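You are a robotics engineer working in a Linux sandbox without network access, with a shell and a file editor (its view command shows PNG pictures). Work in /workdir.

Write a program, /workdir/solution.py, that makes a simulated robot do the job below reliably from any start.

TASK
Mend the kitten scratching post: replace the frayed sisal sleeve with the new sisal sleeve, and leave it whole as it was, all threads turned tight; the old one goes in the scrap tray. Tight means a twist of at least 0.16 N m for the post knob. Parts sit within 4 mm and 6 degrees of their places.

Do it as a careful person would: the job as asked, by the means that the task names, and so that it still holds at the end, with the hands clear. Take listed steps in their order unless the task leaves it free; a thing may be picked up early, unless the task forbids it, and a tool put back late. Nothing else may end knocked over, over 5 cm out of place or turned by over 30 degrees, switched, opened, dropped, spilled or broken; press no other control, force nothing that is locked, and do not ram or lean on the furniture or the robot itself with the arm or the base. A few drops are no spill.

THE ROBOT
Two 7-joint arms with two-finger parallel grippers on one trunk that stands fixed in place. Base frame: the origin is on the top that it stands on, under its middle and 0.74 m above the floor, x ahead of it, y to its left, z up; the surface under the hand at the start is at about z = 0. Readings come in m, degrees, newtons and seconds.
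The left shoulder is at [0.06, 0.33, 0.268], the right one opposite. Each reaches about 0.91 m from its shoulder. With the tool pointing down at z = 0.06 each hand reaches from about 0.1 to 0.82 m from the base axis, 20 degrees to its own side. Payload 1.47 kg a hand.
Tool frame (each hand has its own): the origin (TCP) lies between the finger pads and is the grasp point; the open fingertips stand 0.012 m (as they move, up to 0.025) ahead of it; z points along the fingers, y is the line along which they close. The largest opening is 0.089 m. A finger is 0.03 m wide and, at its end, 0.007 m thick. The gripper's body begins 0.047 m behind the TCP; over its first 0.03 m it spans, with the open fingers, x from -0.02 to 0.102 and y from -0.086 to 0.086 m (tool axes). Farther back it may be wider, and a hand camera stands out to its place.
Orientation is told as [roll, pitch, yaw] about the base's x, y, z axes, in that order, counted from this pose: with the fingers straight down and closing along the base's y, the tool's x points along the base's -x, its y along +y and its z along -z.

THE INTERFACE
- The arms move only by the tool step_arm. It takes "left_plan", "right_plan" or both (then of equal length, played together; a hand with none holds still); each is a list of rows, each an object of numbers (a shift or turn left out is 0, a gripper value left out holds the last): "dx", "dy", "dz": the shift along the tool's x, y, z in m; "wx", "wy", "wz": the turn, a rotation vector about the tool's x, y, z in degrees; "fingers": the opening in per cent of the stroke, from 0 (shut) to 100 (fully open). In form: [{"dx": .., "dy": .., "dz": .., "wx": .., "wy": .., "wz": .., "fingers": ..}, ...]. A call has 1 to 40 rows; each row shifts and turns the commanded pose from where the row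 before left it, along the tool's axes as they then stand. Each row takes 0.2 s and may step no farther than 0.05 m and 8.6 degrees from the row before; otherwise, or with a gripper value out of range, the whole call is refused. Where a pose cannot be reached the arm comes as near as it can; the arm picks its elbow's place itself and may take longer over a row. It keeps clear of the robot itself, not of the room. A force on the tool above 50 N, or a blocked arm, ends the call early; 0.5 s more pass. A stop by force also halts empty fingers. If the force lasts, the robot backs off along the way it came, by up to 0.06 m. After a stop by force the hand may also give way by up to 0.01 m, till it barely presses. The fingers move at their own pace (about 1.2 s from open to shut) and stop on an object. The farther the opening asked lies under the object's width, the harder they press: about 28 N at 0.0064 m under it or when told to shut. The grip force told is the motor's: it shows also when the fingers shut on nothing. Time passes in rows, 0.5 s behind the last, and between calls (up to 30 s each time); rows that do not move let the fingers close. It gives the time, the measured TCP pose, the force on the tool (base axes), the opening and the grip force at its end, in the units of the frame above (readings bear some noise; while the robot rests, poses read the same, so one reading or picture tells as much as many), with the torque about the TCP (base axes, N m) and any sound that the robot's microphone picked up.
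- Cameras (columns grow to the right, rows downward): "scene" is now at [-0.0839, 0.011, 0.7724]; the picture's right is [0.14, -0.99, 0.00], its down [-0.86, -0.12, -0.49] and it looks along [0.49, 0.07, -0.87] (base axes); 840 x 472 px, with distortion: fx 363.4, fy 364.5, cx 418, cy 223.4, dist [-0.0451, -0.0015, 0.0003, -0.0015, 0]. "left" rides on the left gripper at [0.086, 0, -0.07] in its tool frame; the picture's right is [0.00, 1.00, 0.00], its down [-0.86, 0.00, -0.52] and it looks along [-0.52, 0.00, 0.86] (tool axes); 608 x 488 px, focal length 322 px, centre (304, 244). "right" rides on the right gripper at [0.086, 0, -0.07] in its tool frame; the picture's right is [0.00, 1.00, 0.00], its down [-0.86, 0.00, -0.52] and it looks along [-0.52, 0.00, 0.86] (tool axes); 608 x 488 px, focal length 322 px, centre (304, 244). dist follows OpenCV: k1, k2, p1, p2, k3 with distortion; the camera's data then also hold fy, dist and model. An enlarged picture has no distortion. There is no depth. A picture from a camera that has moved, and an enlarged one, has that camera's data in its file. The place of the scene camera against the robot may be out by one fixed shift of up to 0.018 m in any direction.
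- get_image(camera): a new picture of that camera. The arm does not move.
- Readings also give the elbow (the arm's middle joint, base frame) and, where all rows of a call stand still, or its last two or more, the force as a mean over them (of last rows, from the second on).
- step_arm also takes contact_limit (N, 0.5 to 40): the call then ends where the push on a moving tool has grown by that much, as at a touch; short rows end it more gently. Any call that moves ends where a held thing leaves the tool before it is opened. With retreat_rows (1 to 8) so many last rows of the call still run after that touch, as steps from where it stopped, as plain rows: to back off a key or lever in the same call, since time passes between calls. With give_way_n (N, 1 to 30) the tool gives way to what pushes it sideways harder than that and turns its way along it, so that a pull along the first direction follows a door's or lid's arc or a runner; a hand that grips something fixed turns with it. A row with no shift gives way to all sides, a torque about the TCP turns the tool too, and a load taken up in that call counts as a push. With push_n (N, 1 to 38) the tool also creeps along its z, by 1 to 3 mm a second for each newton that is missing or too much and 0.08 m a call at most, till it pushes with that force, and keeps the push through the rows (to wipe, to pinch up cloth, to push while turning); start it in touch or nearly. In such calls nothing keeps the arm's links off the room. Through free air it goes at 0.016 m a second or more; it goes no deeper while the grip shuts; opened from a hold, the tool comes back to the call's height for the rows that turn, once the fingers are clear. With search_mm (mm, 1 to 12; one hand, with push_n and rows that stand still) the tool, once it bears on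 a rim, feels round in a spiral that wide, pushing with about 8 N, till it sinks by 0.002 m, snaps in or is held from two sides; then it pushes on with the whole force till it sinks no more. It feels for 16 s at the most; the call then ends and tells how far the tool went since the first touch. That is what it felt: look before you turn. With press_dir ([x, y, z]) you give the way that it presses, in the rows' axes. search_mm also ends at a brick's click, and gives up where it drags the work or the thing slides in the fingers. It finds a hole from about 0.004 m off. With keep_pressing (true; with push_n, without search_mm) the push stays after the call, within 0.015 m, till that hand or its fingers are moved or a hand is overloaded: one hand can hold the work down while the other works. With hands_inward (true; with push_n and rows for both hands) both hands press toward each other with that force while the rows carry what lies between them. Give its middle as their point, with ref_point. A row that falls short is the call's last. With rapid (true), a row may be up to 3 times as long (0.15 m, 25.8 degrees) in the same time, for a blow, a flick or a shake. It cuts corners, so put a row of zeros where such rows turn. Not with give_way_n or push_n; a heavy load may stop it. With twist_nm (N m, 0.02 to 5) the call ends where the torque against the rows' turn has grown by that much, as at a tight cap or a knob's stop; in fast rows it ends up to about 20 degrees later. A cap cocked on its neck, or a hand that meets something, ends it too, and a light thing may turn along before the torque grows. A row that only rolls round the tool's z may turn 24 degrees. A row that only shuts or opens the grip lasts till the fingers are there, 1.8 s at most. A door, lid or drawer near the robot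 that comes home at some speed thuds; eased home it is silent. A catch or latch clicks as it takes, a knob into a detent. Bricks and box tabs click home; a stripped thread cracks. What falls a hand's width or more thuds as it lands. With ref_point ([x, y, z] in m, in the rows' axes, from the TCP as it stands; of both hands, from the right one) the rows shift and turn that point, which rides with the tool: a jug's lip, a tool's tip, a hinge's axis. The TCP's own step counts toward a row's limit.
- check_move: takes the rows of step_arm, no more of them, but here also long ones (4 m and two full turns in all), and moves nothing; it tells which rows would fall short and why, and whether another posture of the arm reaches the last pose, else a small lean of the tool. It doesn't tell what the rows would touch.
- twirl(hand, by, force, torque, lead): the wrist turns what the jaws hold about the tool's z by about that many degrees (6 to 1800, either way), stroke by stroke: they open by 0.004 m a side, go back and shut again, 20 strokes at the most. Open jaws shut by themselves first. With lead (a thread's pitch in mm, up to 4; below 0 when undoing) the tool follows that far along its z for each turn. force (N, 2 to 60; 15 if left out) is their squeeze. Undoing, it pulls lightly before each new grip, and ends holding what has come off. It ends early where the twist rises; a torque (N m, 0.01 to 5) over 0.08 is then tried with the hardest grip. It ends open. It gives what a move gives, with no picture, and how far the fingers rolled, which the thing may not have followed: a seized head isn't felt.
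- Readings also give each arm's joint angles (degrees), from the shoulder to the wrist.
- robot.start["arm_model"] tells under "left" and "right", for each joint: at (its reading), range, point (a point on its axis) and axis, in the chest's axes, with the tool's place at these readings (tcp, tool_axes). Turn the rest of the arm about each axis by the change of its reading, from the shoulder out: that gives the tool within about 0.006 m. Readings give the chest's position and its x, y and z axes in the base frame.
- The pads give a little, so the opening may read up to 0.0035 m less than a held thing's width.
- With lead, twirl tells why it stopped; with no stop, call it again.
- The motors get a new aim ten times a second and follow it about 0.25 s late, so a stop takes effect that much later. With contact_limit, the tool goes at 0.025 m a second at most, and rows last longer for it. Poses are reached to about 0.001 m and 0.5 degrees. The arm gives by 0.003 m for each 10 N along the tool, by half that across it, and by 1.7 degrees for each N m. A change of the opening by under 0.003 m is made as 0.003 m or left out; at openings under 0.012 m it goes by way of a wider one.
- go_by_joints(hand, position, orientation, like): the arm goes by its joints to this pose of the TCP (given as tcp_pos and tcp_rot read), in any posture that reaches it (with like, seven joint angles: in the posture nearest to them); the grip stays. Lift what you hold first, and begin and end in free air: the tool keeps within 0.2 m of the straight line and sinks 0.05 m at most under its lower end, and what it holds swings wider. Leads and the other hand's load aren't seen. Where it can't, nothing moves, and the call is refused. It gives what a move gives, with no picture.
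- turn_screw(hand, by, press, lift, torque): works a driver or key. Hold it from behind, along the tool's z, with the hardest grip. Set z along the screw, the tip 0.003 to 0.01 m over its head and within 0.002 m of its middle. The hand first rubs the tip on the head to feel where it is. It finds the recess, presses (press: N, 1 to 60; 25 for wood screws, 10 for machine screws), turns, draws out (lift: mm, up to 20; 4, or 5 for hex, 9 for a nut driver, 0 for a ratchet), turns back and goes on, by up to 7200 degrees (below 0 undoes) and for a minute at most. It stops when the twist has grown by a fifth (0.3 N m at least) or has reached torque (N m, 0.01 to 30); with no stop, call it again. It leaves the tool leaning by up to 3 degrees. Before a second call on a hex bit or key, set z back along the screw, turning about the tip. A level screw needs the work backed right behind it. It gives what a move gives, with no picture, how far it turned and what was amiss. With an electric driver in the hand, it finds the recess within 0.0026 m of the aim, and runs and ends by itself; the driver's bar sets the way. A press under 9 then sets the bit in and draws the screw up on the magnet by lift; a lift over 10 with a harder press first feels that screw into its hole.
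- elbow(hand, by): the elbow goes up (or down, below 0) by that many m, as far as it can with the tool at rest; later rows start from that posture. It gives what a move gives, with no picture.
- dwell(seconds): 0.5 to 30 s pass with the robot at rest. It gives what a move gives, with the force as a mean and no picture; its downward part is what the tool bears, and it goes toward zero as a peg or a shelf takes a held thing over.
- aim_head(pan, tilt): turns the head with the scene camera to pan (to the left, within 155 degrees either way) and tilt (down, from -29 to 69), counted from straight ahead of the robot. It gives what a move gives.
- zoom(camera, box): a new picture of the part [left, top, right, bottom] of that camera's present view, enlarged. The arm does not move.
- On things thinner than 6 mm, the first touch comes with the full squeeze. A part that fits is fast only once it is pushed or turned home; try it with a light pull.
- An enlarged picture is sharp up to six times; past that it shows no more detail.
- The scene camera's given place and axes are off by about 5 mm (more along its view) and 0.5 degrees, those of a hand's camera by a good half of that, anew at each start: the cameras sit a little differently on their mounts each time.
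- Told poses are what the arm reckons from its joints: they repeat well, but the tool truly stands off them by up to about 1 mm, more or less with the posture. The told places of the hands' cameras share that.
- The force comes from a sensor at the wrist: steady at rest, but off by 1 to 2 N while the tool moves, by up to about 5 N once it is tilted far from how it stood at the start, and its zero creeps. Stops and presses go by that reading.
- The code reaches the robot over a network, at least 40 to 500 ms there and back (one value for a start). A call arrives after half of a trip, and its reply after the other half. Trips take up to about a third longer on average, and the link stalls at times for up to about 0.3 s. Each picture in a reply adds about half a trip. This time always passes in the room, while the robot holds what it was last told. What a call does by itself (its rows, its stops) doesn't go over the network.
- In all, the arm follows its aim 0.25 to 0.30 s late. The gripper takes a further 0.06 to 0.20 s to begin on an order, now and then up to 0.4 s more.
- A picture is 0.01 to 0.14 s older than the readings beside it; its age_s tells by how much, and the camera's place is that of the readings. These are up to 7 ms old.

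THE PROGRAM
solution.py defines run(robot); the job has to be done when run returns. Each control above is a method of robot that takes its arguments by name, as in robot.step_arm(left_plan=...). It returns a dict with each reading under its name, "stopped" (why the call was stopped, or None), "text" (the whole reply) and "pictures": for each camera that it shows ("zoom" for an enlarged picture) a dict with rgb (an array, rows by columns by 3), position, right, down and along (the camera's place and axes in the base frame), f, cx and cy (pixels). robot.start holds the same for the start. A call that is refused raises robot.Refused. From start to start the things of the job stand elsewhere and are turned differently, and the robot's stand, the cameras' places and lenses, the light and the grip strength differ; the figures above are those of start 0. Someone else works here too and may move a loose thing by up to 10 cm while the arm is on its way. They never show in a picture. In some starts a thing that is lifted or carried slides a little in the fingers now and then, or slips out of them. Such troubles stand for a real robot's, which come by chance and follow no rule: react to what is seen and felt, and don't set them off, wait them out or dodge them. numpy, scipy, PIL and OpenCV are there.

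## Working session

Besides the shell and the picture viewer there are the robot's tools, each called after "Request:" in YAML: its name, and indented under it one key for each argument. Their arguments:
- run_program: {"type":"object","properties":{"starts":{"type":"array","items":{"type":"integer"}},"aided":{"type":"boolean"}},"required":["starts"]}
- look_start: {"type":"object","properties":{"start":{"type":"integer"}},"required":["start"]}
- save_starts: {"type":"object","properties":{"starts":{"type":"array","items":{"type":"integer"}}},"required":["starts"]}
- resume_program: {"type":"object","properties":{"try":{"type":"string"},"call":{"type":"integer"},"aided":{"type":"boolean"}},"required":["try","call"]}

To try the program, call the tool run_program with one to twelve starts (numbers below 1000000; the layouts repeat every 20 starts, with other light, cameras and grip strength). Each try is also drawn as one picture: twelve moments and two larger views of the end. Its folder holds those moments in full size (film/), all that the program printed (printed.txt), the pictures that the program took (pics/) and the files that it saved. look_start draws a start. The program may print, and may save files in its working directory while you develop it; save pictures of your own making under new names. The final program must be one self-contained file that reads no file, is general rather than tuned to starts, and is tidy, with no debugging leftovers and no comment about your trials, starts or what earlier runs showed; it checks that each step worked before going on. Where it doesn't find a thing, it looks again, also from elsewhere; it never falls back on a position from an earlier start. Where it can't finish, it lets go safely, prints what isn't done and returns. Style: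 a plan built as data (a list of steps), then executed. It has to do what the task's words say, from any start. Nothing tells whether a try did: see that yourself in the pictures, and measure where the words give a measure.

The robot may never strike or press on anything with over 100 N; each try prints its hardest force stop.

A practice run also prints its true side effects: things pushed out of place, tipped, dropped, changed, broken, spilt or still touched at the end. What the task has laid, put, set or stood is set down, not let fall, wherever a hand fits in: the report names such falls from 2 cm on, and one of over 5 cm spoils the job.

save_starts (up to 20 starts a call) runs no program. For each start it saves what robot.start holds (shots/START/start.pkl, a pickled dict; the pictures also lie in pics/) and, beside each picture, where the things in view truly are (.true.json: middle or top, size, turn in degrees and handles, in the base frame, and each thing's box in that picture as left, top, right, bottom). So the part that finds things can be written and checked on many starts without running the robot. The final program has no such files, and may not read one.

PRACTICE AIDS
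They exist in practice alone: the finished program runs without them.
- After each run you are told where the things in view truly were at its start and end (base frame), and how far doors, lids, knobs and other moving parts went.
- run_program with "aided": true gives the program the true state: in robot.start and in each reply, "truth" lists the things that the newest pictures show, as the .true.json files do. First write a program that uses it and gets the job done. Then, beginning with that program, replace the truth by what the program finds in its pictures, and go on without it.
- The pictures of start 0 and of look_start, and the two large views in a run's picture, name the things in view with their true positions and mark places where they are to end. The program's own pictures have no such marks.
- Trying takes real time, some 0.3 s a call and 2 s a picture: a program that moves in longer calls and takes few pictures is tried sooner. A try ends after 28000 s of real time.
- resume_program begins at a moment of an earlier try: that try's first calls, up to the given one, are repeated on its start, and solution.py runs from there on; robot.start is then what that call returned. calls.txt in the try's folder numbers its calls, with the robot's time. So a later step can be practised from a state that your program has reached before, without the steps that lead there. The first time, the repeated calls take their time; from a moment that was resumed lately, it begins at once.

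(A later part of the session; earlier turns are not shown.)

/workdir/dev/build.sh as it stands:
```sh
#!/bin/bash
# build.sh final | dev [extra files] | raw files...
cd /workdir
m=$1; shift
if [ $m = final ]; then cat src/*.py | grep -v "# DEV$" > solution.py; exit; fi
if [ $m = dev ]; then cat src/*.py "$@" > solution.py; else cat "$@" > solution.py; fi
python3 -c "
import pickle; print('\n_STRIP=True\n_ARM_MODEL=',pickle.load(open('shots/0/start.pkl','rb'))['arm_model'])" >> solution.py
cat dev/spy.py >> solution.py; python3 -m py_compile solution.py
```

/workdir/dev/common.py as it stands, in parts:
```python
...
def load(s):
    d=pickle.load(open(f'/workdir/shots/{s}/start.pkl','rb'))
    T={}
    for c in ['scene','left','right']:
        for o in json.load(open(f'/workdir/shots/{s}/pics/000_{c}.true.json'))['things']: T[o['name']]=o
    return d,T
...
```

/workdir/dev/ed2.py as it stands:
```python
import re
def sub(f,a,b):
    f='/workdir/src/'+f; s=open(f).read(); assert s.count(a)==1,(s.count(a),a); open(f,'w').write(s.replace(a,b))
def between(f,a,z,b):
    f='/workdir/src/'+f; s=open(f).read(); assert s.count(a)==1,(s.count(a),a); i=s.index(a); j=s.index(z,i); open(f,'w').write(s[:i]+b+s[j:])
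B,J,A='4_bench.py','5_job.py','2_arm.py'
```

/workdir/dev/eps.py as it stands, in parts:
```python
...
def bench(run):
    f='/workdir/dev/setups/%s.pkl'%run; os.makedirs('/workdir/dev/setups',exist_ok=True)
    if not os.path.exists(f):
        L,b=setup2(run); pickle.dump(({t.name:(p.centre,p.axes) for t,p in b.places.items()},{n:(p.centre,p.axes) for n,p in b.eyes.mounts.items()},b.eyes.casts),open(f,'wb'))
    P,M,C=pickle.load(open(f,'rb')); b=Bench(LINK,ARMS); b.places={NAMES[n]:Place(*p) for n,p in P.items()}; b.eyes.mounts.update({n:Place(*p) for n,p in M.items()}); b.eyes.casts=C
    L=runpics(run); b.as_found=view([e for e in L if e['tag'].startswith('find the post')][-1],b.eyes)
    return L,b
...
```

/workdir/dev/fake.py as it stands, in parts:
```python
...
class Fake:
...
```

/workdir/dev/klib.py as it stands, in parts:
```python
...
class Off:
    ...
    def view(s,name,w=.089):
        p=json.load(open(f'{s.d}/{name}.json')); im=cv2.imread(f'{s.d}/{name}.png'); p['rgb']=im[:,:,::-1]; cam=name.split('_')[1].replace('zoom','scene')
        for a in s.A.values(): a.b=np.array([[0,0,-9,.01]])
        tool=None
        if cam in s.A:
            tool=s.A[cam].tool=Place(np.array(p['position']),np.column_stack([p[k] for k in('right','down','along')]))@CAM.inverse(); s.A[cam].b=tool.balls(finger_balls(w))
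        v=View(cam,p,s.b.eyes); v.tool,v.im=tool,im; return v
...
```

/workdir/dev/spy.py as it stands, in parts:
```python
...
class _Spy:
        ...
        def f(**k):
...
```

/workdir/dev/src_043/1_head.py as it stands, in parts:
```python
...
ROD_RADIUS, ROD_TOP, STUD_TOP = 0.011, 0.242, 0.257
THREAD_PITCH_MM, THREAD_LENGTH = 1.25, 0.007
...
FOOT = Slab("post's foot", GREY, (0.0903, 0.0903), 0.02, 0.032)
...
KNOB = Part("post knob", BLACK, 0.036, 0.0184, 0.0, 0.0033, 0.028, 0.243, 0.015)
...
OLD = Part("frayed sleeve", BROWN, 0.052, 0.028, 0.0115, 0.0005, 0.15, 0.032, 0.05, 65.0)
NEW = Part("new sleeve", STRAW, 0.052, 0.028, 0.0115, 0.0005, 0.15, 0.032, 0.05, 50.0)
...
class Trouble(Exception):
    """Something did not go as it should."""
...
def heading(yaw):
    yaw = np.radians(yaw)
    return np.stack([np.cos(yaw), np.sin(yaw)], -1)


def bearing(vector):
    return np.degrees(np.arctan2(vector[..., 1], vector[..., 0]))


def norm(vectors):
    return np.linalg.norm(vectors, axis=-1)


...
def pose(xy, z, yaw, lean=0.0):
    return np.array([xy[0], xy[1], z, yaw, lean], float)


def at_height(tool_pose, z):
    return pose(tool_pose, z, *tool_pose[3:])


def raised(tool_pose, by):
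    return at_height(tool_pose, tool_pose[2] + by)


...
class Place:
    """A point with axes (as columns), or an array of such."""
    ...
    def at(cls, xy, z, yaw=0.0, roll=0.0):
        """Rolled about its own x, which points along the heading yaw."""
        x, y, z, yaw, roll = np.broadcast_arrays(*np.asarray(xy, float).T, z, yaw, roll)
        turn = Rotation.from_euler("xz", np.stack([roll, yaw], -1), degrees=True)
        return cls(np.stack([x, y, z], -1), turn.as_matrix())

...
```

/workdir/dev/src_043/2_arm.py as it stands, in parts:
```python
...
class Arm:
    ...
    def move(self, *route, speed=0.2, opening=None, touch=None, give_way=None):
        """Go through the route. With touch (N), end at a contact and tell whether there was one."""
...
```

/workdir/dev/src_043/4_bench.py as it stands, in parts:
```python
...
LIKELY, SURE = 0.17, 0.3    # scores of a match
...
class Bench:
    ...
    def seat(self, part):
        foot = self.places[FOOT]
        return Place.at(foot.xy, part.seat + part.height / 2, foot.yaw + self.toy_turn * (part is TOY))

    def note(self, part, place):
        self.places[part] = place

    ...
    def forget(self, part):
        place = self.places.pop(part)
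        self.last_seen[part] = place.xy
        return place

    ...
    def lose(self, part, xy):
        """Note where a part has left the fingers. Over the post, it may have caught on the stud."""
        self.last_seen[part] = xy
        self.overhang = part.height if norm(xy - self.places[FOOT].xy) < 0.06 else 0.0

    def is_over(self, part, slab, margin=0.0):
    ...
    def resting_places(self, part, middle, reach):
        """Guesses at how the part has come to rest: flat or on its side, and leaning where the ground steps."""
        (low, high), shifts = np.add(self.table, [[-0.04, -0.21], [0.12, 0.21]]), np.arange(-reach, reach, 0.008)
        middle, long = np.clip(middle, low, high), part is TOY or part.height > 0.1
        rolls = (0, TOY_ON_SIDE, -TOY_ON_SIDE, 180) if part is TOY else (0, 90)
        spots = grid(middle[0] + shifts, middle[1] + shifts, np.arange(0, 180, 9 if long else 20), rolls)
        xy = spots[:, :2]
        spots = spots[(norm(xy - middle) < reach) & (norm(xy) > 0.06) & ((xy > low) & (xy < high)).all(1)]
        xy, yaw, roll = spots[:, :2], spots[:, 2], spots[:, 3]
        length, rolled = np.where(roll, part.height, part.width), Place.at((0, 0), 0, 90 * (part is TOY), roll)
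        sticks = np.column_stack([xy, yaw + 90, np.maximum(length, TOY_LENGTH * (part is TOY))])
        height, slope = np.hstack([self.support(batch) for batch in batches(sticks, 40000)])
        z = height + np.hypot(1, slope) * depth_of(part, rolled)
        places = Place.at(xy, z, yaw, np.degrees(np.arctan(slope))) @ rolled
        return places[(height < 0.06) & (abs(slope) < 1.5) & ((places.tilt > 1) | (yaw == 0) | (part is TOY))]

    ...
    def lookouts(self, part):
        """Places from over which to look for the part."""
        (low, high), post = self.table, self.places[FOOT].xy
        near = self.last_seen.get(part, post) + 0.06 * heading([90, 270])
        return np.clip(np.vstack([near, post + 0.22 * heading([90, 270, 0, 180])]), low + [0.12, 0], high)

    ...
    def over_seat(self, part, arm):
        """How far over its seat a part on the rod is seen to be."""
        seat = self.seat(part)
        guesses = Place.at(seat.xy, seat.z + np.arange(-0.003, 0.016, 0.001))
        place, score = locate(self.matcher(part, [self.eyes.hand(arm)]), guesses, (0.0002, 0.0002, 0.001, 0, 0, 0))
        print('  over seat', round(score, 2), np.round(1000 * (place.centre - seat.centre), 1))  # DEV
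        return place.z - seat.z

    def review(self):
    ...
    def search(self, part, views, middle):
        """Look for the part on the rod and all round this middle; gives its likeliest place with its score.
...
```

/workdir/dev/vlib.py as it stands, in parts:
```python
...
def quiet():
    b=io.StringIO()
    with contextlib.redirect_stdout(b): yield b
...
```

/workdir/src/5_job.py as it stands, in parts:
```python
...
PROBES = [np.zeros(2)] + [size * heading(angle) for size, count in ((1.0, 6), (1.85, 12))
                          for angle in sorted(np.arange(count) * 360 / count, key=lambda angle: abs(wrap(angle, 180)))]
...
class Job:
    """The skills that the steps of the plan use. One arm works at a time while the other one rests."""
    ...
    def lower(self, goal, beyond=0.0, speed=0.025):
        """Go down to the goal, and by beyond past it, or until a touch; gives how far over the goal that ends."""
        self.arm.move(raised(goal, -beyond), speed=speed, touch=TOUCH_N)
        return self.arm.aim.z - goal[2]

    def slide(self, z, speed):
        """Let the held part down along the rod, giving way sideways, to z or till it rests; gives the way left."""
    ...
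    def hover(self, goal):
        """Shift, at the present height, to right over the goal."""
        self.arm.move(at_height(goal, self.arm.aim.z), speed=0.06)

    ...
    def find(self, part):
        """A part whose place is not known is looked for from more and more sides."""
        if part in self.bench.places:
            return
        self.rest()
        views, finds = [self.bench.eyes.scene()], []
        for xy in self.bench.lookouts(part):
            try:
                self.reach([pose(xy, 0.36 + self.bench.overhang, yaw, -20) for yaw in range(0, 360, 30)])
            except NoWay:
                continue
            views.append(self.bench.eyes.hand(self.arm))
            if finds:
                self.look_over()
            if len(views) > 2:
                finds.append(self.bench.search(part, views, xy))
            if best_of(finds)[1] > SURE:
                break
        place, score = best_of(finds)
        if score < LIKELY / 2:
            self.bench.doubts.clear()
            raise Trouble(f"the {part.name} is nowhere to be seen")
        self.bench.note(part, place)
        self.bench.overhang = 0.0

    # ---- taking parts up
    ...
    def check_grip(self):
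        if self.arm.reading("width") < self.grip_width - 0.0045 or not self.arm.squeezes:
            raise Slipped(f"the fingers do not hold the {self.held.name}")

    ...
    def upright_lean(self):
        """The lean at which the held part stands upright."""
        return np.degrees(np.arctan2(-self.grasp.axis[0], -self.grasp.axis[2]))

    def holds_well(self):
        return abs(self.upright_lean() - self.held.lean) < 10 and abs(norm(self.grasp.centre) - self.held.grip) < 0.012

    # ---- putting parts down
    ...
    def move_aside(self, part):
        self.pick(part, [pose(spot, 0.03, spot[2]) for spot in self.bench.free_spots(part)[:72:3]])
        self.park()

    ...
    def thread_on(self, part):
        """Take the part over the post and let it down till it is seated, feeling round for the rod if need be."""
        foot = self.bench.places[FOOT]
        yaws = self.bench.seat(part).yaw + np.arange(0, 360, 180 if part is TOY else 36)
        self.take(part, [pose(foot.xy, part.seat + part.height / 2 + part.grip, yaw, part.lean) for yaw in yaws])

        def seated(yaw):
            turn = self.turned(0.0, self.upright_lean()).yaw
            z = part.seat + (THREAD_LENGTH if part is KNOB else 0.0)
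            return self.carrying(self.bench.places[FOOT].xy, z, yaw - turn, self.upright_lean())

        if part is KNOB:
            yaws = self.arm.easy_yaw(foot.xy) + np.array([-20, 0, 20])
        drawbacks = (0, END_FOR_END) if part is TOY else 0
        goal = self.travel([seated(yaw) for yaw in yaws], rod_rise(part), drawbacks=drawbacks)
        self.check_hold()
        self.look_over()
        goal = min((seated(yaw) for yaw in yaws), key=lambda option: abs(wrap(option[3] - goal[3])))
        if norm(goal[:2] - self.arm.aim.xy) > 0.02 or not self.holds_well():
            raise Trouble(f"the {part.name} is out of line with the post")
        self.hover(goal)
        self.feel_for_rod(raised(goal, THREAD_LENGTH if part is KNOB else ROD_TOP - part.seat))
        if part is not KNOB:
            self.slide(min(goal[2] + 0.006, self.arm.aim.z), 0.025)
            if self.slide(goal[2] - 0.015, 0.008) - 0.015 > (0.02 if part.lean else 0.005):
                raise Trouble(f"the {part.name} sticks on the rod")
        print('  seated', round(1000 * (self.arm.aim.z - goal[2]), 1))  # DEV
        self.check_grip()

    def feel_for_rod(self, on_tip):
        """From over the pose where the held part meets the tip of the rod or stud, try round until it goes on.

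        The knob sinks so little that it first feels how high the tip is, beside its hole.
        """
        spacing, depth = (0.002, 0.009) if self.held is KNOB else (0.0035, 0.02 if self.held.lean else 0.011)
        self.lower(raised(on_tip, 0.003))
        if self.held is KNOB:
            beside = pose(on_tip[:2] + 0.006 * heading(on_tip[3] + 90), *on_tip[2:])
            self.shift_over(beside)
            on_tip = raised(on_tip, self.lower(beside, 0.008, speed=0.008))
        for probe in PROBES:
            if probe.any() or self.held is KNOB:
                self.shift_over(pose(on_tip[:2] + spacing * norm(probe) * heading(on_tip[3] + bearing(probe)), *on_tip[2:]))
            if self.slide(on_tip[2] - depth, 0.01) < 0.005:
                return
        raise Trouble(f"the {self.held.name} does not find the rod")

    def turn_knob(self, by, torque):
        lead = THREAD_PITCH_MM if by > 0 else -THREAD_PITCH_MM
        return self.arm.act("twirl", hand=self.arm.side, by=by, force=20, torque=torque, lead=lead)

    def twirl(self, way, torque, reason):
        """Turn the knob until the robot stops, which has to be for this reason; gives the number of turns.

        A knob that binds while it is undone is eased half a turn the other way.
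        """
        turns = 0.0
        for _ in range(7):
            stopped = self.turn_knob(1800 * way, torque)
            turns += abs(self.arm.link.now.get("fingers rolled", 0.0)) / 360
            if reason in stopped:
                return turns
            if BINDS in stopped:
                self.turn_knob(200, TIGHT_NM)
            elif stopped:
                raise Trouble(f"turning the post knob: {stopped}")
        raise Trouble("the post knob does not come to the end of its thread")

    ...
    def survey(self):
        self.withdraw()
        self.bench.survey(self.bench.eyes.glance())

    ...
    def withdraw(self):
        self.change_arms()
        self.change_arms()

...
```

```bash
cd /workdir && python3 - <<'E'
exec(open('/workdir/dev/ed2.py').read())
between(J,'''        self.hover(goal)
        self.feel_for_rod(''','    def turn_knob(','''        if part is KNOB:
            self.feel_for_rod(self.feel_for_tip(raised(goal, THREAD_LENGTH)), 0.002, 0.0095)
        else:
            self.feel_for_rod(raised(goal, ROD_TOP - part.seat), 0.0035, 0.02 if part.lean else 0.011)
            self.slide(min(goal[2] + 0.006, self.arm.aim.z), 0.025)
            if self.slide(goal[2] - 0.015, 0.008) - 0.015 > (0.02 if part.lean else 0.005):
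                raise Trouble(f"the {part.name} sticks on the rod")
        print('  seated', part.name, round(1000 * (self.arm.aim.z - goal[2]), 1), np.round(1000 * (self.arm.aim.xy - goal[:2]), 1))  # DEV
        self.check_grip()

    def feel_for_tip(self, on_tip):
        """Rest the knob on the stud's tip, beside its hole; gives the pose for meeting the tip, at the felt height."""
        self.hover(pose(on_tip[:2] + 0.006 * heading(on_tip[3] + 90), *on_tip[2:]))
        if self.slide(on_tip[2] - 0.007, 0.01) < 0.001:
            raise Trouble(f"the {KNOB.name} does not meet the stud")
        print('  tip', round(1000 * (self.arm.aim.z - on_tip[2]), 1))  # DEV
        on_tip = at_height(on_tip, self.arm.aim.z)
        self.arm.move(raised(self.arm.pose, 0.005), speed=0.02)
        return on_tip

    def feel_for_rod(self, on_tip, spacing, depth):
        """From over the pose where the held part meets the tip of the rod or stud, try round until it sinks on."""
        self.hover(on_tip)
        self.lower(raised(on_tip, 0.003))
        for probe in PROBES:
            self.hover(pose(on_tip[:2] + spacing * norm(probe) * heading(on_tip[3] + bearing(probe)), *on_tip[2:]))
            if self.slide(on_tip[2] - depth, 0.01) < 0.005:
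                return
            print('  miss', self.held.name, round(1000 * (self.arm.aim.z - on_tip[2]), 1))  # DEV
            self.check_grip()
            self.arm.move(raised(self.arm.pose, 0.004), speed=0.02)
        raise Trouble(f"the {self.held.name} does not find the rod")

''')
sub(J,'''        A knob that binds while it is undone is eased half a turn the other way.
        """
        turns = 0.0
''','''        One that binds while it is undone is eased half a turn the other way. As the jaws let go of it between
        strokes, it counts as lost until all has gone well.
        """
        turns, place = 0.0, self.bench.places[KNOB]
        self.bench.lose(KNOB, place.xy)
''')
sub(J,'''            if reason in stopped:
                return turns''','''            if reason in stopped:
                self.bench.regain(KNOB, place)
                return turns''')
sub(J,'''        self.bench.note(part, place)
        self.bench.overhang = 0.0
''','''        self.bench.regain(part, place)
''')
sub(B,'''        self.last_seen[part] = xy
        self.overhang = part.height if norm(xy - self.places[FOOT].xy) < 0.06 else 0.0
''','''        self.places.pop(part, None)
        self.last_seen[part] = xy
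        self.overhang = part.height if norm(xy - self.places[FOOT].xy) < 0.06 else 0.0

    def regain(self, part, place):
        self.note(part, place)
        self.overhang = 0.0
''')
sub(B,'''  # DEV
        return place.z - seat.z''','''  # DEV
        if score < LIKELY / 2:
            self.lose(part, seat.xy)
            raise Trouble(f"the {part.name} does not show on the post")
        return place.z - seat.z''')
sub(J,'''        return abs(self.upright_lean() - self.held.lean) < 10 and abs(norm(self.grasp.centre) - self.held.grip) < 0.012
''','''        """Whether the part sits in the fingers as it is mounted; the knob has to turn true with the wrist."""
        askew, shifted = self.upright_lean() - self.held.lean, norm(self.grasp.centre) - self.held.grip
        return abs(askew) < (3 if self.held is KNOB else 10) and abs(shifted) < 0.012
''')
E
cat dev/fake.py; cat dev/fakeall.sh; cat dev/truth_bench.py | head -80; cat dev/marks.py; cat dev/tight.py
```

```text
# crude kinematic stand-in for the robot, to shake out coding errors and route planning.  fake.py v|q starts...
exec(open('/workdir/dev/vlib.py').read()); exec(open('/workdir/dev/truth_bench.py').read())
class Fake:
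    class Refused(Exception): pass
    def __init__(s,st):
        s.start,s.T=load(st); s.now=dict(s.start); t=s.T['toy arm']; c=np.array(t['centre'][:2]); s.post=c
        s.T.setdefault('scrap tray inside',dict(centre=[*(c+.198*heading(t['yaw'])),.026],yaw=t['yaw']))
        s.T.setdefault('scratching post leaflet',dict(centre=[*(c+.27*heading(t['yaw']+90)),.026],yaw=t['yaw']))
        s.T.setdefault('new sisal sleeve',dict(centre=[*(c-.17*heading(t['yaw'])),.085],yaw=t['yaw'],tilt=0))
        for p in (KNOB,BRUSH,OAK,OLD): s.T.setdefault(TRUE[p],dict(centre=[*c,p.seat+p.height/2],yaw=t['yaw'],tilt=0))
        s.P={p:true(dict(truth=s.T),p) for p in TRUE}
        s.link=Link(s); s.link.now=s.now; s.A={h:Arm(s.link,h) for h in('left','right')}; s.held=None; s.hook=lambda:None
    def check_move(s,**k): return {'text':'ok'}
    def go_by_joints(s,hand,like,**k):
        a=s.A[hand]; q=np.radians(like)[None]; p=a.pose[None]
        for _ in range(5): q,_m=a.follow(q,p)
        s.now[hand+'_joint angles']=np.degrees(q[0]); print('  untwist'); return dict(s.now,stopped=None)
    def grab(s,h):
        a=s.A[h]; p=min((p for p in TRUE if isinstance(p,Part)),key=lambda p:abs(norm(s.P[p].centre-a.tool.centre)-p.grip))
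        s.held=(p,a.tool.inverse()@s.P[p]); s.now[h+'_width']=p.width; s.now[h+'_grasp_force']=25
    def twirl(s,hand,by,**k):
        if by<0: s.grab(hand)
        else: s.held=None; s.P[KNOB]=Place.at(s.post,.257); s.now[hand+'_tcp_pos']=np.r_[s.post,.272]
        return dict(s.now,stopped='come off, rose to the torque',**{'fingers rolled':2100})
    def step_arm(s,contact_limit=None,give_way_n=None,**k):
        (h,rows),=k.items(); h=h[:-5]; a=s.A[h]
        for r in rows:
            if 'fingers' in r:
                w=r['fingers']*.00089
                if len(r)==1 and w<s.now[h+'_width']-.001: s.grab(h)
                else:
                    if s.held and norm(s.P[s.held[0]].xy-s.post)>.01: p=s.held[0]; s.P[p]=levelled(p,s.P[p],.014*(norm(s.P[p].xy-s.P[TRAY].xy)<.05))
                    s.now[h+'_width']=w; s.held=None; s.now[h+'_grasp_force']=0
            g=lambda *n:np.array([r.get(x,0) for x in n],float)
            t=a.tool@Place(g('dx','dy','dz'),Rotation.from_rotvec(g('wx','wy','wz'),degrees=True).as_matrix())
            s.now[h+'_tcp_pos']=t.centre; s.now[h+'_tcp_rot']=Rotation.from_matrix(t.axes@np.diag([-1,1,-1])).as_euler('xyz',degrees=True)
            a.aim=t; q,m=a.follow(a.joints,a.pose[None]); s.now[h+'_joint angles']=np.degrees(q[0]); s.now['t']=round(s.now['t']+.2,1)
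            if s.held:
                p,gr=s.held; q=s.P[p]=t@gr
                if s.hook(): s.held=None; s.now[h+'_width']=.02; return dict(s.now,stopped='left the tool')
                fl=p.seat+(.007 if p is KNOB else 0) if norm(q.xy-s.post)<.01 else .014 if norm(q.xy-s.P[TRAY].xy)<.05 else 0
                d=fl-q.z+half_height(p,q.axis)
                if contact_limit and d>0:
                    s.now[h+'_tcp_pos']=t.centre+[0,0,d]; s.P[p]=a.tool@gr; return dict(s.now,stopped='as was asked')
        return dict(s.now,stopped=None)
_tr=Job.travel
def travel(s,*a,**k):
    g=_tr(s,*a,**k); print('  go',s.arm.side[0],np.round(g,2).tolist()); return g
Job.travel=travel
if sys.argv[0].endswith('fake.py'):
    for st in map(int,sys.argv[2:]):
        t0=time.time(); f=Fake(st)
        try:
            with quiet() as b: run(f)
        finally: print(st,'\n'.join(l for l in b.getvalue().split('\n') if l and (sys.argv[1]=='v' or not l.startswith(('  ','==')))),f.now['t'],round(time.time()-t0))
export OMP_NUM_THREADS=1; cd /workdir
(python3 dev/fakewhy.py 0 1 2 3 4 5 6 7 8 9 > /tmp/fa &  python3 dev/fakewhy.py 10 11 12 13 14 15 16 17 18 19 > /tmp/fb; wait); cat /tmp/fa /tmp/fb | sed 's/The scratching post is mended./ok/' | cut -c1-150 | paste -s -d'|' | cut -c1-2500

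TRUE={KNOB:'post knob',TOY:'toy arm',BRUSH:'grooming brush ring',OAK:'oak ring',OLD:'frayed sisal sleeve',NEW:'new sisal sleeve',TRAY:'scrap tray inside',LEAFLET:'scratching post leaflet'}
class Bench(Bench):
    def __init__(s,link,arms): super().__init__(link,arms); s.eyes=s; s.R=link.robot
    def hand(s,*a): return None
    closer=glance=calibrate=look_over=scene=hand
    def survey(s,v):
        for p in TRUE:
            if p is not NEW: s.places[p]=s.R.P[p]
        t=s.places[TOY]; s.places[FOOT]=Place.at(t.xy,FOOT.top,t.yaw); s.places[BOARD]=Place.at(t.xy,BOARD.top,t.yaw)
    def confirm(s,p,arm): s.places[p]=s.R.P[p]; return True
    def stays(s,p,arm): return True
    def in_hand(s,p,g,f,arm): return g
    def search(s,p,views,xy): return s.R.P[p],1
    def over_seat(s,p,arm): return 0
_att=attempt
def attempt(job,title,*a): print('==',title); return _att(job,title,*a)
Bench.review=lambda s:None

_att=attempt
def attempt(job,title,*a): print('==',title,job.arm.link.now['t']); SPY.tag=title; return _att(job,title,*a)
def _tagged(cls,name):
    f=getattr(cls,name)
    def g(s,*a,**k):
        old=SPY.tag; SPY.tag=name+(' '+a[0].name if a and hasattr(a[0],'name') else '')
        try: return f(s,*a,**k)
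        finally: SPY.tag=old
    setattr(cls,name,g)
for _n in ('confirm','in_hand','search','look_over'): _tagged(Bench,_n)
for _n in ('find','lift','calibrate','survey'): _tagged(Job,_n)
_trv=Job.travel; _NW=[]
def _travel0(j,goals,rise=0.0,opening=None,drawbacks=0.0,spare=0.0,squeeze=0.0):
    import pickle
    d=dict(n=SPY.n,side=j.arm.side,now={a:b for a,b in j.arm.link.now.items() if a not in('pictures','truth')},aim=(j.arm.aim.centre,j.arm.aim.axes),goals=np.array(goals),rise=rise,front=j.front(opening),blocks=j.bench.blocks(spare),squeeze=squeeze,held=j.held and j.held.name)
    try: return _trv(j,goals,rise,opening,drawbacks,spare,squeeze)
    except Trouble as t: d['trouble']=str(t); _NW.append(d); pickle.dump(_NW,open('noway.pkl','wb')); raise
Job.travel=_travel0

class _End(BaseException): pass
_tw=Job.twirl
def _twirl(j,way,*a):
    n=_tw(j,way,*a)
    if way<0: return n
    h=j.arm.side; out=[]
    def go(rows): return j.arm.link.call('step_arm',**{h+'_plan':rows})
    m0=go([{},{}])[h+'_moment'][2]; go([{'fingers':0}])
    for w,k in((1,12),(-1,24)):
        ms=[]
        for i in range(k):
            r=go([{'wz':w*(.4 if w>0 else .8)},{},{}]); ms.append(round(100*(r[h+'_moment'][2]-m0)))
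            if w>0 and abs(ms[-1])>20: break
        out+=[w,ms]
    print('TWIST',str(out).replace(' ','')); raise _End
Job.twirl=_twirl
_run0=run
def run(robot):
    try: _run0(robot)
    except _End: pass
```

```bash
cd /workdir && sed -i 's/fl=p.seat+(.007 if p is KNOB else 0) if/fl=p.seat+((.007 if norm(q.xy-s.post)<.002 else .0135) if p is KNOB else 0) if/' dev/fake.py && python3 dev/fake.py v 3 | tail -12
cat > dev/knobfall.py <<'E'

_ffr=Job.feel_for_rod; _N=[0]
def _feel(j,on_tip,*a):
    if j.held is KNOB and not _N[0]:
        _N[0]=1; k=int(abs(j.arm.link.now['t'])*10)%2
        j.hover(pose(on_tip[:2]+(.0035,.005)[k]*heading(on_tip[3]+(0,180)[k]),*on_tip[2:])); j.slide(on_tip[2]-.001,.01); print('FAULT: twirl on the tip'); return
    return _ffr(j,on_tip,*a)
Job.feel_for_rod=_feel
E
bash dev/build.sh dev dev/marks.py dev/knobfall.py
```

```text
== put the toy arm back
  go l [0.23, -0.21, 0.03, 90.0, 0.0]
  go l [0.24, 0.17, 0.25, 90.0, -0.0]
  seated toy arm 0.0 [-0.  0.]
== screw the post knob on tight
  go l [0.38, 0.06, 0.03, 45.0, 0.0]
  go l [0.24, 0.17, 0.28, 118.33, -0.0]
  tip -0.5
  seated post knob 0.0 [0. 0.]
  go l [0.25, 0.66, 0.48, 240.0, 0.0]
== take the hands clear
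The scratching post is mended. 296.8 46
```

Request:
run_program:
  starts: [174,178,170,160]
  aided: true

```text
start 174: the program ran to its end; ended at 1794 s after 457 calls; force stops 0; side effects: none; picture: runs/049_start174/film.png
truly, at the start (base frame, m): new sisal sleeve middle [0.313, 0.162, 0.085], turned -73.0 degrees; oak ring middle [0.29, 0.02, 0.19], turned -90.0 degrees; grooming brush ring middle [0.29, 0.02, 0.213], turned -90.0 degrees; toy arm middle [0.29, 0.02, 0.248], turned -90.0 degrees; post knob middle [0.29, 0.02, 0.257], turned -90.0 degrees; frayed sisal sleeve middle [0.29, 0.02, 0.107], turned -90.0 degrees; scrap tray inside top [0.29, -0.178, 0.014], turned -90.0 degrees; scratching post leaflet middle [0.562, 0.132, 0.133], turned -103.0 degrees; kitten post foot middle [0.29, 0.02, 0.133], turned -90.0 degrees; mending board middle [0.29, 0.02, 0.005], turned -90.0 degrees
truly, at the end (base frame, m): new sisal sleeve middle [0.291, 0.02, 0.107], turned 1.0 degrees; oak ring middle [0.291, 0.02, 0.19], turned -34.0 degrees; grooming brush ring middle [0.291, 0.02, 0.213], turned -79.0 degrees; toy arm middle [0.291, 0.02, 0.248], turned -90.0 degrees; post knob middle [0.291, 0.02, 0.257], turned -167.0 degrees; frayed sisal sleeve middle [0.291, -0.179, 0.04], turned -99.0 degrees; scrap tray inside top [0.29, -0.178, 0.014], turned -90.0 degrees
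rod
FAULT: twirl on the tip
screw the post knob on tight: the toy arm has turned with the post knob
The scratching post is mended. real 2623 s

start 178: the program ran to its end; ended at 1045 s after 286 calls; force stops 0; side effects: none; picture: runs/049_start178/film.png
truly, at the start (base frame, m): new sisal sleeve middle [0.25, 0.217, 0.085], turned 65.0 degrees; oak ring middle [0.29, 0.07, 0.19], turned -90.0 degrees; grooming brush ring middle [0.29, 0.07, 0.213], turned -90.0 degrees; toy arm middle [0.29, 0.07, 0.248], turned -90.0 degrees; post knob middle [0.29, 0.07, 0.257], turned -90.0 degrees; frayed sisal sleeve middle [0.29, 0.07, 0.107], turned -90.0 degrees; scrap tray inside top [0.29, -0.128, 0.014], turned -90.0 degrees
truly, at the end (base frame, m): new sisal sleeve middle [0.29, 0.07, 0.107], turned 106.0 degrees; oak ring middle [0.29, 0.069, 0.19], turned -68.0 degrees; grooming brush ring middle [0.29, 0.07, 0.213], turned -159.0 degrees; toy arm middle [0.291, 0.069, 0.248], turned -91.0 degrees; post knob middle [0.29, 0.07, 0.257], turned -87.0 degrees; frayed sisal sleeve middle [0.296, -0.127, 0.04], turned -90.0 degrees; scrap tray inside top [0.29, -0.128, 0.014], turned -90.0 degrees
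FAULT: twirl on the tip
The scratching post is mended. real 1516 s

start 170: the program ran to its end; ended at 1383 s after 458 calls; force stops 0; side effects: none; picture: runs/049_start170/film.png
truly, at the start (base frame, m): new sisal sleeve middle [0.311, 0.247, 0.085], turned -64.0 degrees; oak ring middle [0.29, 0.07, 0.19], turned -90.0 degrees; grooming brush ring middle [0.29, 0.07, 0.213], turned -90.0 degrees; toy arm middle [0.29, 0.07, 0.248], turned -90.0 degrees; post knob middle [0.29, 0.07, 0.257], turned -90.0 degrees; frayed sisal sleeve middle [0.29, 0.07, 0.107], turned -90.0 degrees; scrap tray inside top [0.29, -0.128, 0.014], turned -90.0 degrees
truly, at the end (base frame, m): new sisal sleeve middle [0.29, 0.07, 0.107], turned -59.0 degrees; oak ring middle [0.289, 0.07, 0.19], turned 162.0 degrees; grooming brush ring middle [0.289, 0.07, 0.213], turned -94.0 degrees; toy arm middle [0.289, 0.07, 0.248], turned -90.0 degrees; post knob middle [-0.002, 0.105, 0.018], turned -180.0 degrees; frayed sisal sleeve middle [0.289, -0.127, 0.04], turned -90.0 degrees; scrap tray inside top [0.29, -0.128, 0.014], turned -90.0 degrees
een
screw the post knob on tight: the post knob is nowhere to be seen
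Not done: screw the post knob on tight; take the hands clear real 1958 s

start 160: the program ran to its end; ended at 1219 s after 393 calls; force stops 0; side effects: none; picture: runs/049_start160/film.png
truly, at the start (base frame, m): new sisal sleeve middle [0.214, 0.248, 0.085], turned -9.0 degrees; oak ring middle [0.29, 0.07, 0.19], turned -90.0 degrees; grooming brush ring middle [0.29, 0.07, 0.213], turned -90.0 degrees; toy arm middle [0.29, 0.07, 0.248], turned -90.0 degrees; post knob middle [0.29, 0.07, 0.257], turned -90.0 degrees; frayed sisal sleeve middle [0.29, 0.07, 0.107], turned -90.0 degrees; scrap tray inside top [0.29, -0.128, 0.014], turned -90.0 degrees
truly, at the end (base frame, m): new sisal sleeve middle [0.29, 0.07, 0.107], turned 82.0 degrees; oak ring middle [0.29, 0.07, 0.19], turned 120.0 degrees; grooming brush ring middle [0.289, 0.069, 0.213], turned -125.0 degrees; toy arm middle [0.29, 0.07, 0.248], turned -90.0 degrees; post knob middle [0.29, 0.07, 0.257], turned -23.0 degrees; frayed sisal sleeve middle [0.29, -0.137, 0.04], turned -91.0 degrees; scrap tray inside top [0.29, -0.128, 0.014], turned -90.0 degrees
ULT: twirl on the tip
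screw the post knob on tight: turning the post knob: the grip shut on nothing
The scratching post is mended. real 1812 s
```

```bash
cd /workdir; for s in 174 178 170 160; do echo "=== $s"; grep -v '^  ' runs/049_start$s/log.txt | grep -v '^==' | uniq -c | cut -c1-120; sed -n '/== screw the post knob/,$p' runs/049_start$s/log.txt | grep -E '^  (tip|miss|seated|search|over seat|review toy)|twirl' | cut -c1-100 | uniq | head -34; done
```

```text
=== 174
      2 put the oak ring back: the oak ring sticks on the rod
      1 FAULT: twirl on the tip
      1 screw the post knob on tight: the toy arm has turned with the post knob
      1 The scratching post is mended.
  tip -0.7
FAULT: twirl on the tip
  seated post knob 6.2 [-0.7 -3.6]
   #362 twirl r t1137.7 [0.2903, 0.0202, 0.2826] [0.4, 0.1, 36.0] F [0.0, -0.1, -0.3] w 0.0555 0.0 q
   #363 twirl r t1201.7 [0.2895, 0.0202, 0.2799] [-0.4, 0.2, 35.2] F [0.1, -0.2, -0.2] w 0.057 0.0 q
   #364 twirl r t1248.9 [0.2899, 0.0201, 0.2792] [0.8, 0.0, -146.5] F [0.2, 0.0, -0.2] w 0.0559 0.0 
  over seat 0.45 [-0.3  0.5  0.5]
  review toy arm 0.53 [0.2906 0.0198] 78.6
   #379 twirl r t1348.5 [0.2904, 0.0202, 0.2744] [-0.5, -0.3, 29.0] F [0.2, -0.1, -0.5] w 0.057 0.1 
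   #380 twirl r t1412.7 [0.2896, 0.0198, 0.277] [0.6, -0.8, 29.3] F [0.4, 0.1, -0.5] w 0.0562 0.1 q 
   #381 twirl r t1474.4 [0.289, 0.02, 0.284] [0.3, 0.0, 29.0] F [0.1, -0.3, -0.8] w 0.0363 27.8 q [4
  seated toy arm 0.5 [ 0.9 -1.4]
  tip -0.9
  seated post knob -0.4 [ 0.2 -0.2]
   #448 twirl r t1691.1 [0.2905, 0.021, 0.2736] [0.0, 0.2, 36.1] F [0.4, -0.2, -0.4] w 0.0533 0.1 q 
   #449 twirl r t1754.8 [0.29, 0.0205, 0.2706] [-0.1, 0.4, 45.5] F [-0.2, -0.3, -0.4] w 0.0533 0.2 q
   #450 twirl r t1780.5 [0.2902, 0.0206, 0.2702] [0.5, -0.3, 141.2] F [0.2, -0.2, -0.6] w 0.0529 0.1
  over seat 0.46 [ 0.1  0.5 -0.2]
  review toy arm 0.54 [0.2904 0.0203] 90.4
=== 178
      1 FAULT: twirl on the tip
      1 The scratching post is mended.
  tip -0.8
FAULT: twirl on the tip
  seated post knob 6.0 [-0.1 -3. ]
   #277 twirl r t919.0 [0.289, 0.0702, 0.2803] [-0.7, -0.4, 79.7] F [-0.6, 0.2, 0.4] w 0.0559 0.1 q 
   #278 twirl r t984.0 [0.289, 0.0709, 0.2773] [-0.3, 0.1, 88.9] F [-0.4, 0.2, 0.2] w 0.0568 0.1 q [
   #279 twirl r t1031.5 [0.2887, 0.0701, 0.2769] [0.8, 0.0, -107.6] F [-0.4, 0.4, 0.5] w 0.0564 0.1 
  over seat 0.3 [-0.7  0.2  0.3]
  review toy arm 0.54 [0.2899 0.0694] 89.4
=== 170
      1 FAULT: twirl on the tip
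      1 screw the post knob on tight: turning the post knob: the grip shut on nothing
      6 screw the post knob on tight: the post knob is nowhere to be seen
      1 Not done: screw the post knob on tight; take the hands clear
  tip -0.9
FAULT: twirl on the tip
  seated post knob 6.3 [1.1 5.3]
   #278 twirl r t819.4 [0.2901, 0.0749, 0.2819] [-0.2, -0.1, -90.2] F [-1.4, 0.4, 1.6] w 0.0 20.4 q 
  search post knob -0.01 [0.0268 0.2848 0.018 ] 90 120.5
  search post knob -0.01 [0.4598 0.1558 0.018 ] 90 81.4
  search post knob 0.04 [0.4819 0.0561 0.018 ] 90 84.5
  search post knob 0.05 [0.482  0.0602 0.018 ] 90 87.6
  search post knob 0.04 [0.4818 0.0562 0.018 ] 90 85.0
  search post knob -0.01 [0.0263 0.2861 0.018 ] 90 119.0
  search post knob 0.07 [0.3112 0.0537 0.05  ] 90 103.0
  search post knob 0.01 [ 0.4932 -0.0214  0.018 ] 90 103.4
  search post knob 0.0 [ 0.4935 -0.0215  0.018 ] 90 101.8
  search post knob 0.02 [0.0466 0.2822 0.018 ] 90 -9.2
  search post knob -0.02 [0.0728 0.2817 0.018 ] 90 19.1
  search post knob -0.01 [0.0728 0.281  0.018 ] 90 18.1
  search post knob 0.03 [0.4817 0.0761 0.018 ] 90 96.0
  search post knob 0.03 [0.4818 0.0756 0.018 ] 90 95.9
  search post knob 0.03 [ 0.4961 -0.049   0.018 ] 90 97.6
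  search post knob -0.02 [0.0269 0.2849 0.018 ] 90 120.1
  search post knob 0.07 [0.3114 0.0549 0.05  ] 90 105.0
  search post knob 0.01 [ 0.4957 -0.0469  0.018 ] 90 104.2
  search post knob 0.02 [ 0.4956 -0.047   0.018 ] 90 105.2
  search post knob 0.03 [ 0.4961 -0.051   0.018 ] 90 104.0
  search post knob -0.01 [0.0713 0.2826 0.018 ] 90 24.2
  search post knob 0.06 [0.3111 0.0557 0.05  ] 90 105.2
  search post knob 0.02 [0.4817 0.0766 0.018 ] 90 94.9
  search post knob 0.03 [ 0.4956 -0.0457  0.018 ] 90 103.9
  search post knob 0.03 [0.0739 0.2825 0.018 ] 90 26.3
  search post knob -0.02 [0.4808 0.06   0.018 ] 90 93.1
  search post knob -0.0 [0.4802 0.0763 0.018 ] 90 99.9
  search post knob 0.02 [0.4811 0.0751 0.018 ] 90 96.2
  search post knob 0.03 [ 0.4957 -0.0457  0.018 ] 90 98.4
  search post knob 0.03 [ 0.4958 -0.0457  0.018 ] 90 99.1
=== 160
      1 FAULT: twirl on the tip
      1 screw the post knob on tight: turning the post knob: the grip shut on nothing
      1 The scratching post is mended.
  tip -0.5
FAULT: twirl on the tip
  seated post knob 6.4 [0.8 5.2]
   #293 twirl r t839.0 [0.2909, 0.0728, 0.2824] [-0.2, 0.1, -117.5] F [0.6, 0.3, 0.2] w 0.0 22.5 q [
  search post knob 0.43 [0.4128 0.2392 0.014 ] 0 1.0
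  tip -0.7
  seated post knob 0.0 [ 1.1 -0.1]
   #384 twirl r t1118.1 [0.2903, 0.0696, 0.2756] [0.3, 0.1, 90.0] F [0.4, 0.2, 0.5] w 0.0548 0.2 q [
   #385 twirl r t1181.6 [0.2902, 0.0692, 0.2724] [-0.1, -0.6, 90.0] F [0.3, 0.0, 0.4] w 0.0535 0.1 q
   #386 twirl r t1207.4 [0.2902, 0.0694, 0.2718] [-0.7, 0.0, 149.6] F [0.5, -0.1, 0.6] w 0.0528 0.2 
  over seat 0.42 [ 0.6  0.5 -0.5]
  review toy arm 0.52 [0.2895 0.0698] 90.1
```

```bash
cd /workdir; sed -n '/== put the oak ring back/,/sticks on/p' runs/049_start174/log.txt | head -60 | tail -42 | sed 's/ q \[[^]]*\]//; s/stopped in row.*//' | cut -c1-140; ls runs/049_start170/pics | grep png | tail -42 | head -12 | tr '\n' ' '
```

```text
   #193 step_ l t685.6 [0.2909, 0.0196, 0.3159] [0.0, 0.0, 107.9] F [-0.5, -1.3, -1.3] w 0.0581 28.3 
      T oak ring [0.291, 0.018, 0.295] 125.0 0
   #194 pic61 {'camera': 'left'} in_hand oak ring
  recheck 0.60 0.67 -2.0 -0.0 2.2 | 0.0 2.6 -0.0
   #195 pic62 {'camera': 'scene'} look_over
   #196 pic63 {'camera': 'left'} look_over
  over leaflet 0.27 0.31 -0.8 -1.2 0.3 
  over scrap tray 0.37 0.47 0.7 -1.0 0.2 
  over post's foot 0.64 0.65 0.1 -0.1 0.1 
   #197 step_ l t692.1 [0.2898, 0.0209, 0.3161] [-0.1, 0.1, 107.9] F [-0.4, -1.3, -1.4] w 0.0581 28.1 
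      T oak ring [0.29, 0.019, 0.295] 125.0 0
   #198 step_ l t694.8 [0.2903, 0.0206, 0.2737] [0.0, 0.0, 107.9] F [-0.3, -0.6, -0.8] w 0.0581 28.2 
      T oak ring [0.29, 0.019, 0.253] 125.0 0
   #199 step_ l t695.9 [0.2903, 0.0207, 0.274] [0.0, 0.0, 107.9] F [0.0, -0.9, -0.8] w 0.0581 27.9 
   #200 step_ l t698.3 [0.2901, 0.0207, 0.2595] [0.0, 0.0, 107.9] F [-0.2, -0.4, -0.9] w 0.0581 27.7 
      T oak ring [0.29, 0.019, 0.239] 125.0 7
   #201 step_ l t699.9 [0.2899, 0.0213, 0.2559] [0.0, 0.1, 107.9] F [-0.6, -0.8, -0.7] w 0.0581 28.2 
      T new sisal sleeve [0.29, 0.019, 0.107] 0.0 0
      T oak ring [0.29, 0.02, 0.235] 125.0 8
   #202 step_ l t701.2 [0.2899, 0.0213, 0.2554] [0.0, 0.1, 107.9] F [-0.6, -0.9, -0.9] w 0.0581 27.8 
      T oak ring [0.29, 0.02, 0.235] 125.0 7
   #203 step_ l t702.9 [0.2901, 0.0212, 0.2552] [0.0, 0.1, 107.9] F [-0.5, -0.7, -0.6] w 0.0581 28.1 
      T oak ring [0.29, 0.02, 0.234] 125.0 7
put the oak ring back: the oak ring sticks on the rod
== put the oak ring back 743.8
   #217 check every row is in reach
   #218 step_ r t754.1 [0.4297, 0.1357, 0.1018] [-0.1, 0.2, -0.5] F [-0.2, 0.4, 0.2] w 0.0836 0.0 
   #219 pic68 {'camera': 'right'} confirm oak ring
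  confirm oak ring 0.48 [0.4248 0.1345 0.008 ] 0 6.4
   #220 step_ r t756.1 [0.4252, 0.1341, 0.1019] [-0.1, 0.0, 6.0] F [0.0, -0.2, 0.1] w 0.0836 0.0 
   #221 step_ r t760.1 [0.4251, 0.1343, 0.0283] [-0.2, 0.0, 6.0] F [0.0, -0.1, 0.0] w 0.0836 0.1 
   #222 pic69 {'camera': 'right'} put the oak ring back
  recheck 0.34 0.40 1.4 0.4 0.0 | 0.0 -0.0 1.4
   #223 step_ r t762.8 [0.4251, 0.1343, 0.0287] [-0.1, 0.0, 6.5] F [-0.2, -0.2, 0.3] w 0.0577 27.6 
      T oak ring [0.426, 0.134, 0.008] 17.0 0
   #224 pic70 {'camera': 'right'} lift oak ring
   #225 step_ r t766.2 [0.4251, 0.134, 0.1066] [-0.1, 0.0, 6.5] F [0.1, -0.1, 0.0] w 0.0577 27.6 
      T oak ring [0.426, 0.134, 0.086] 17.0 0
   #226 pic71 {'camera': 'right'} in_hand oak ring
  recheck 0.71 0.75 0.5 -0.0 -1.2 | 0.0 -0.5 0.0
   #227 check every row is in reach
      T oak ring [0.426, 0.134, 0.085] 17.0 0
406_left.png 407_scene.png 408_left.png 411_left.png 412_scene.png 413_left.png 416_left.png 417_scene.png 418_left.png 421_left.png 422_scene.png 423_left.png 
```

```bash
cd /workdir && python3 - <<'E'
import cv2,numpy as np
im=cv2.imread('runs/049_start170/pics/407_scene.png'); f=sorted(__import__('glob').glob('runs/049_start170/film/*'))
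print(f[-4:])
e=cv2.imread(f[-1]); k=472/e.shape[0]; e=cv2.resize(e,None,fx=k,fy=k)
cv2.imwrite('/tmp/m.png',np.hstack([im,e[:472]]))
E
```

```text
['runs/049_start170/film/08_1190s.png', 'runs/049_start170/film/09_1266s.png', 'runs/049_start170/film/10_1348s.png', 'runs/049_start170/film/11_1383s.png']
```

View /tmp/m.png

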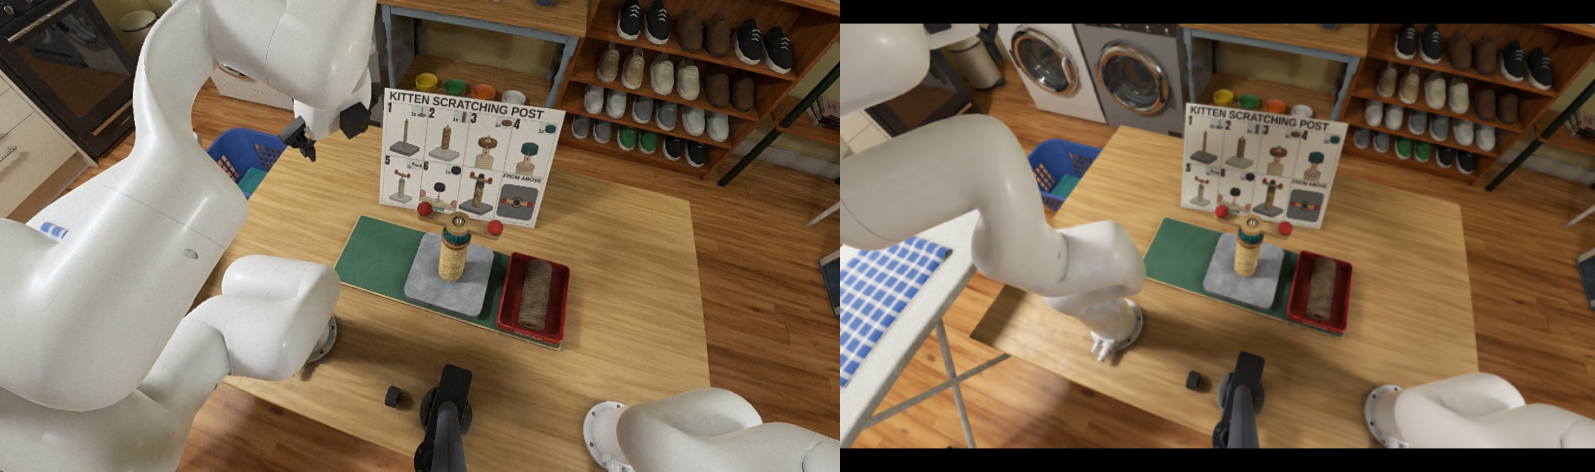

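```bash
cd /workdir && python3 - <<'E'
exec(open('/workdir/dev/ed2.py').read())
sub(B,'np.add(self.table, [[-0.04, -0.21], [0.12, 0.21]])','np.add(self.table, [[-0.13, -0.21], [0.12, 0.21]])')
sub(B,'''        xy = spots[:, :2]
        spots = spots[(norm(xy - middle) < reach) & (norm(xy) > 0.06) & ((xy > low) & (xy < high)).all(1)]
''','''        xy, off_mast = spots[:, :2], np.hypot(np.maximum(spots[:, 0], 0), spots[:, 1]) > 0.06
        spots = spots[(norm(xy - middle) < reach) & off_mast & ((xy > low) & (xy < high)).all(1)]
''')
E
cat > dev/v_mast.py <<'E'
exec(open('/workdir/dev/klib.py').read())
o=Off('/workdir/runs/049_start170/pics'); b=o.b
L=pickle.load(open('/workdir/runs/049_start170/pics.pkl','rb'))
idx=[i for i,l in enumerate(L) if l['tag'].startswith('find post knob')][:7]
assert len(L)==len(o.names),(len(L),len(o.names))
b.note(NEW,b.forget(OLD)); b.note(OLD,Place.at((.289,-.127),.04,0,90)); b.lose(KNOB,b.places[FOOT].xy)
V=[o.view(o.names[i]) for i in idx]; print([o.names[i] for i in idx])
for k,xy in list(enumerate(b.lookouts(KNOB)))[1:]:
    t=time.time(); b.search(KNOB,V[:k+2],xy); print(round(time.time()-t,1))
E
python3 dev/v_mast.py
cat > /tmp/f.py <<'E'
exec(open('/workdir/dev/fake.py').read())
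for xy in ((-.002,.105),(-.05,.15),(-.03,-.14)):
  for yaw in (0,45,90,135):
    f=Fake(10); j=Job(f); j.bench.survey(None); j.bench.note(NEW,f.P[NEW]); f.P[KNOB]=Place.at(xy,.018,yaw,90); j.bench.note(KNOB,f.P[KNOB])
    with quiet() as b:
        j.withdraw()
        try: j.move_aside(KNOB); r='ok'
        except Trouble as t: r=str(t)
    print(xy,yaw,r,np.round(f.P[KNOB].centre,2))
E
timeout 500 python3 /tmp/f.py
```

```text
['308_scene', '311_right', '314_right', '317_right', '324_left', '329_left', '334_left']
  recheck 0.29 0.29 0.5 0.1 0.7 | 1.5 -12.9 -1.9
  recheck 0.29 -0.09 278.9 -41.4 229.2 | -61.7 -30.1 -25.7
  recheck 0.29 0.12 20.3 -132.4 19.0 | 62.3 -99.8 27.1
  search post knob 0.29 [-0.002  0.108  0.018] 90 0.7
5.7
  recheck 0.26 0.28 0.1 -0.8 0.0 | -4.7 -3.1 -1.8
  recheck 0.26 -0.09 281.5 -41.8 227.6 | -56.2 -0.8 -2.6
  recheck 0.26 0.12 23.8 -125.0 29.9 | -144.3 -80.4 -34.9
  search post knob 0.26 [-0.003  0.108  0.018] 90 0.8
5.9
  recheck 0.26 0.27 0.8 -0.3 2.2 | 0.1 3.4 -0.1
  recheck 0.26 -0.12 303.5 -37.2 226.3 | -71.4 28.7 21.9
  recheck 0.26 0.11 43.3 -102.9 0.7 | -41.4 80.1 97.6
  search post knob 0.26 [-0.003  0.107  0.018] 90 0.7
8.6
  recheck 0.05 0.15 3.1 -6.1 6.2 | -1.0 -17.4 2.7
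  recheck 0.05 -0.12 -184.2 -10.8 236.4 | -54.0 -46.9 -64.9
  recheck 0.05 0.09 -442.8 -54.2 10.1 | -21.6 -71.3 -121.1
  search post knob 0.05 [0.483 0.073 0.018] 90 87.6
8.6
  recheck 0.20 0.21 -1.5 -1.0 -1.0 | -4.3 3.3 1.9
  recheck 0.20 -0.12 282.1 -44.6 225.6 | -74.8 -1.2 -1.5
  recheck 0.20 0.07 16.4 -126.8 29.2 | -140.0 6.4 74.7
  search post knob 0.2 [-0.003  0.108  0.018] 90 0.1
9.8
(-0.002, 0.105) 0 ok [ 0.43 -0.22  0.02]
(-0.002, 0.105) 45 ok [0.42 0.32 0.02]
(-0.002, 0.105) 90 ok [ 0.29 -0.24  0.01]
(-0.002, 0.105) 135 ok [0.42 0.32 0.02]
(-0.05, 0.15) 0 ok [ 0.4  -0.3   0.02]
(-0.05, 0.15) 45 ok [ 0.4  -0.3   0.02]
(-0.05, 0.15) 90 ok [ 0.36 -0.24  0.01]
(-0.05, 0.15) 135 ok [0.42 0.32 0.02]
(-0.03, -0.14) 0 the left arm has no clear way [-0.03 -0.14  0.08]
(-0.03, -0.14) 45 ok [0.42 0.32 0.02]
(-0.03, -0.14) 90 ok [ 0.4  -0.3   0.01]
(-0.03, -0.14) 135 ok [ 0.36 -0.24  0.02]
```

```bash
cd /workdir && bash dev/build.sh final && python3 -m py_compile solution.py && awk 'length>120' solution.py | wc -l && grep -c "print(" solution.py && python3 -m pyflakes solution.py 2>&1 | head -3; cp solution.py dev/final_050.py
```

```text
0
3
python3.13: No module named pyflakes
```

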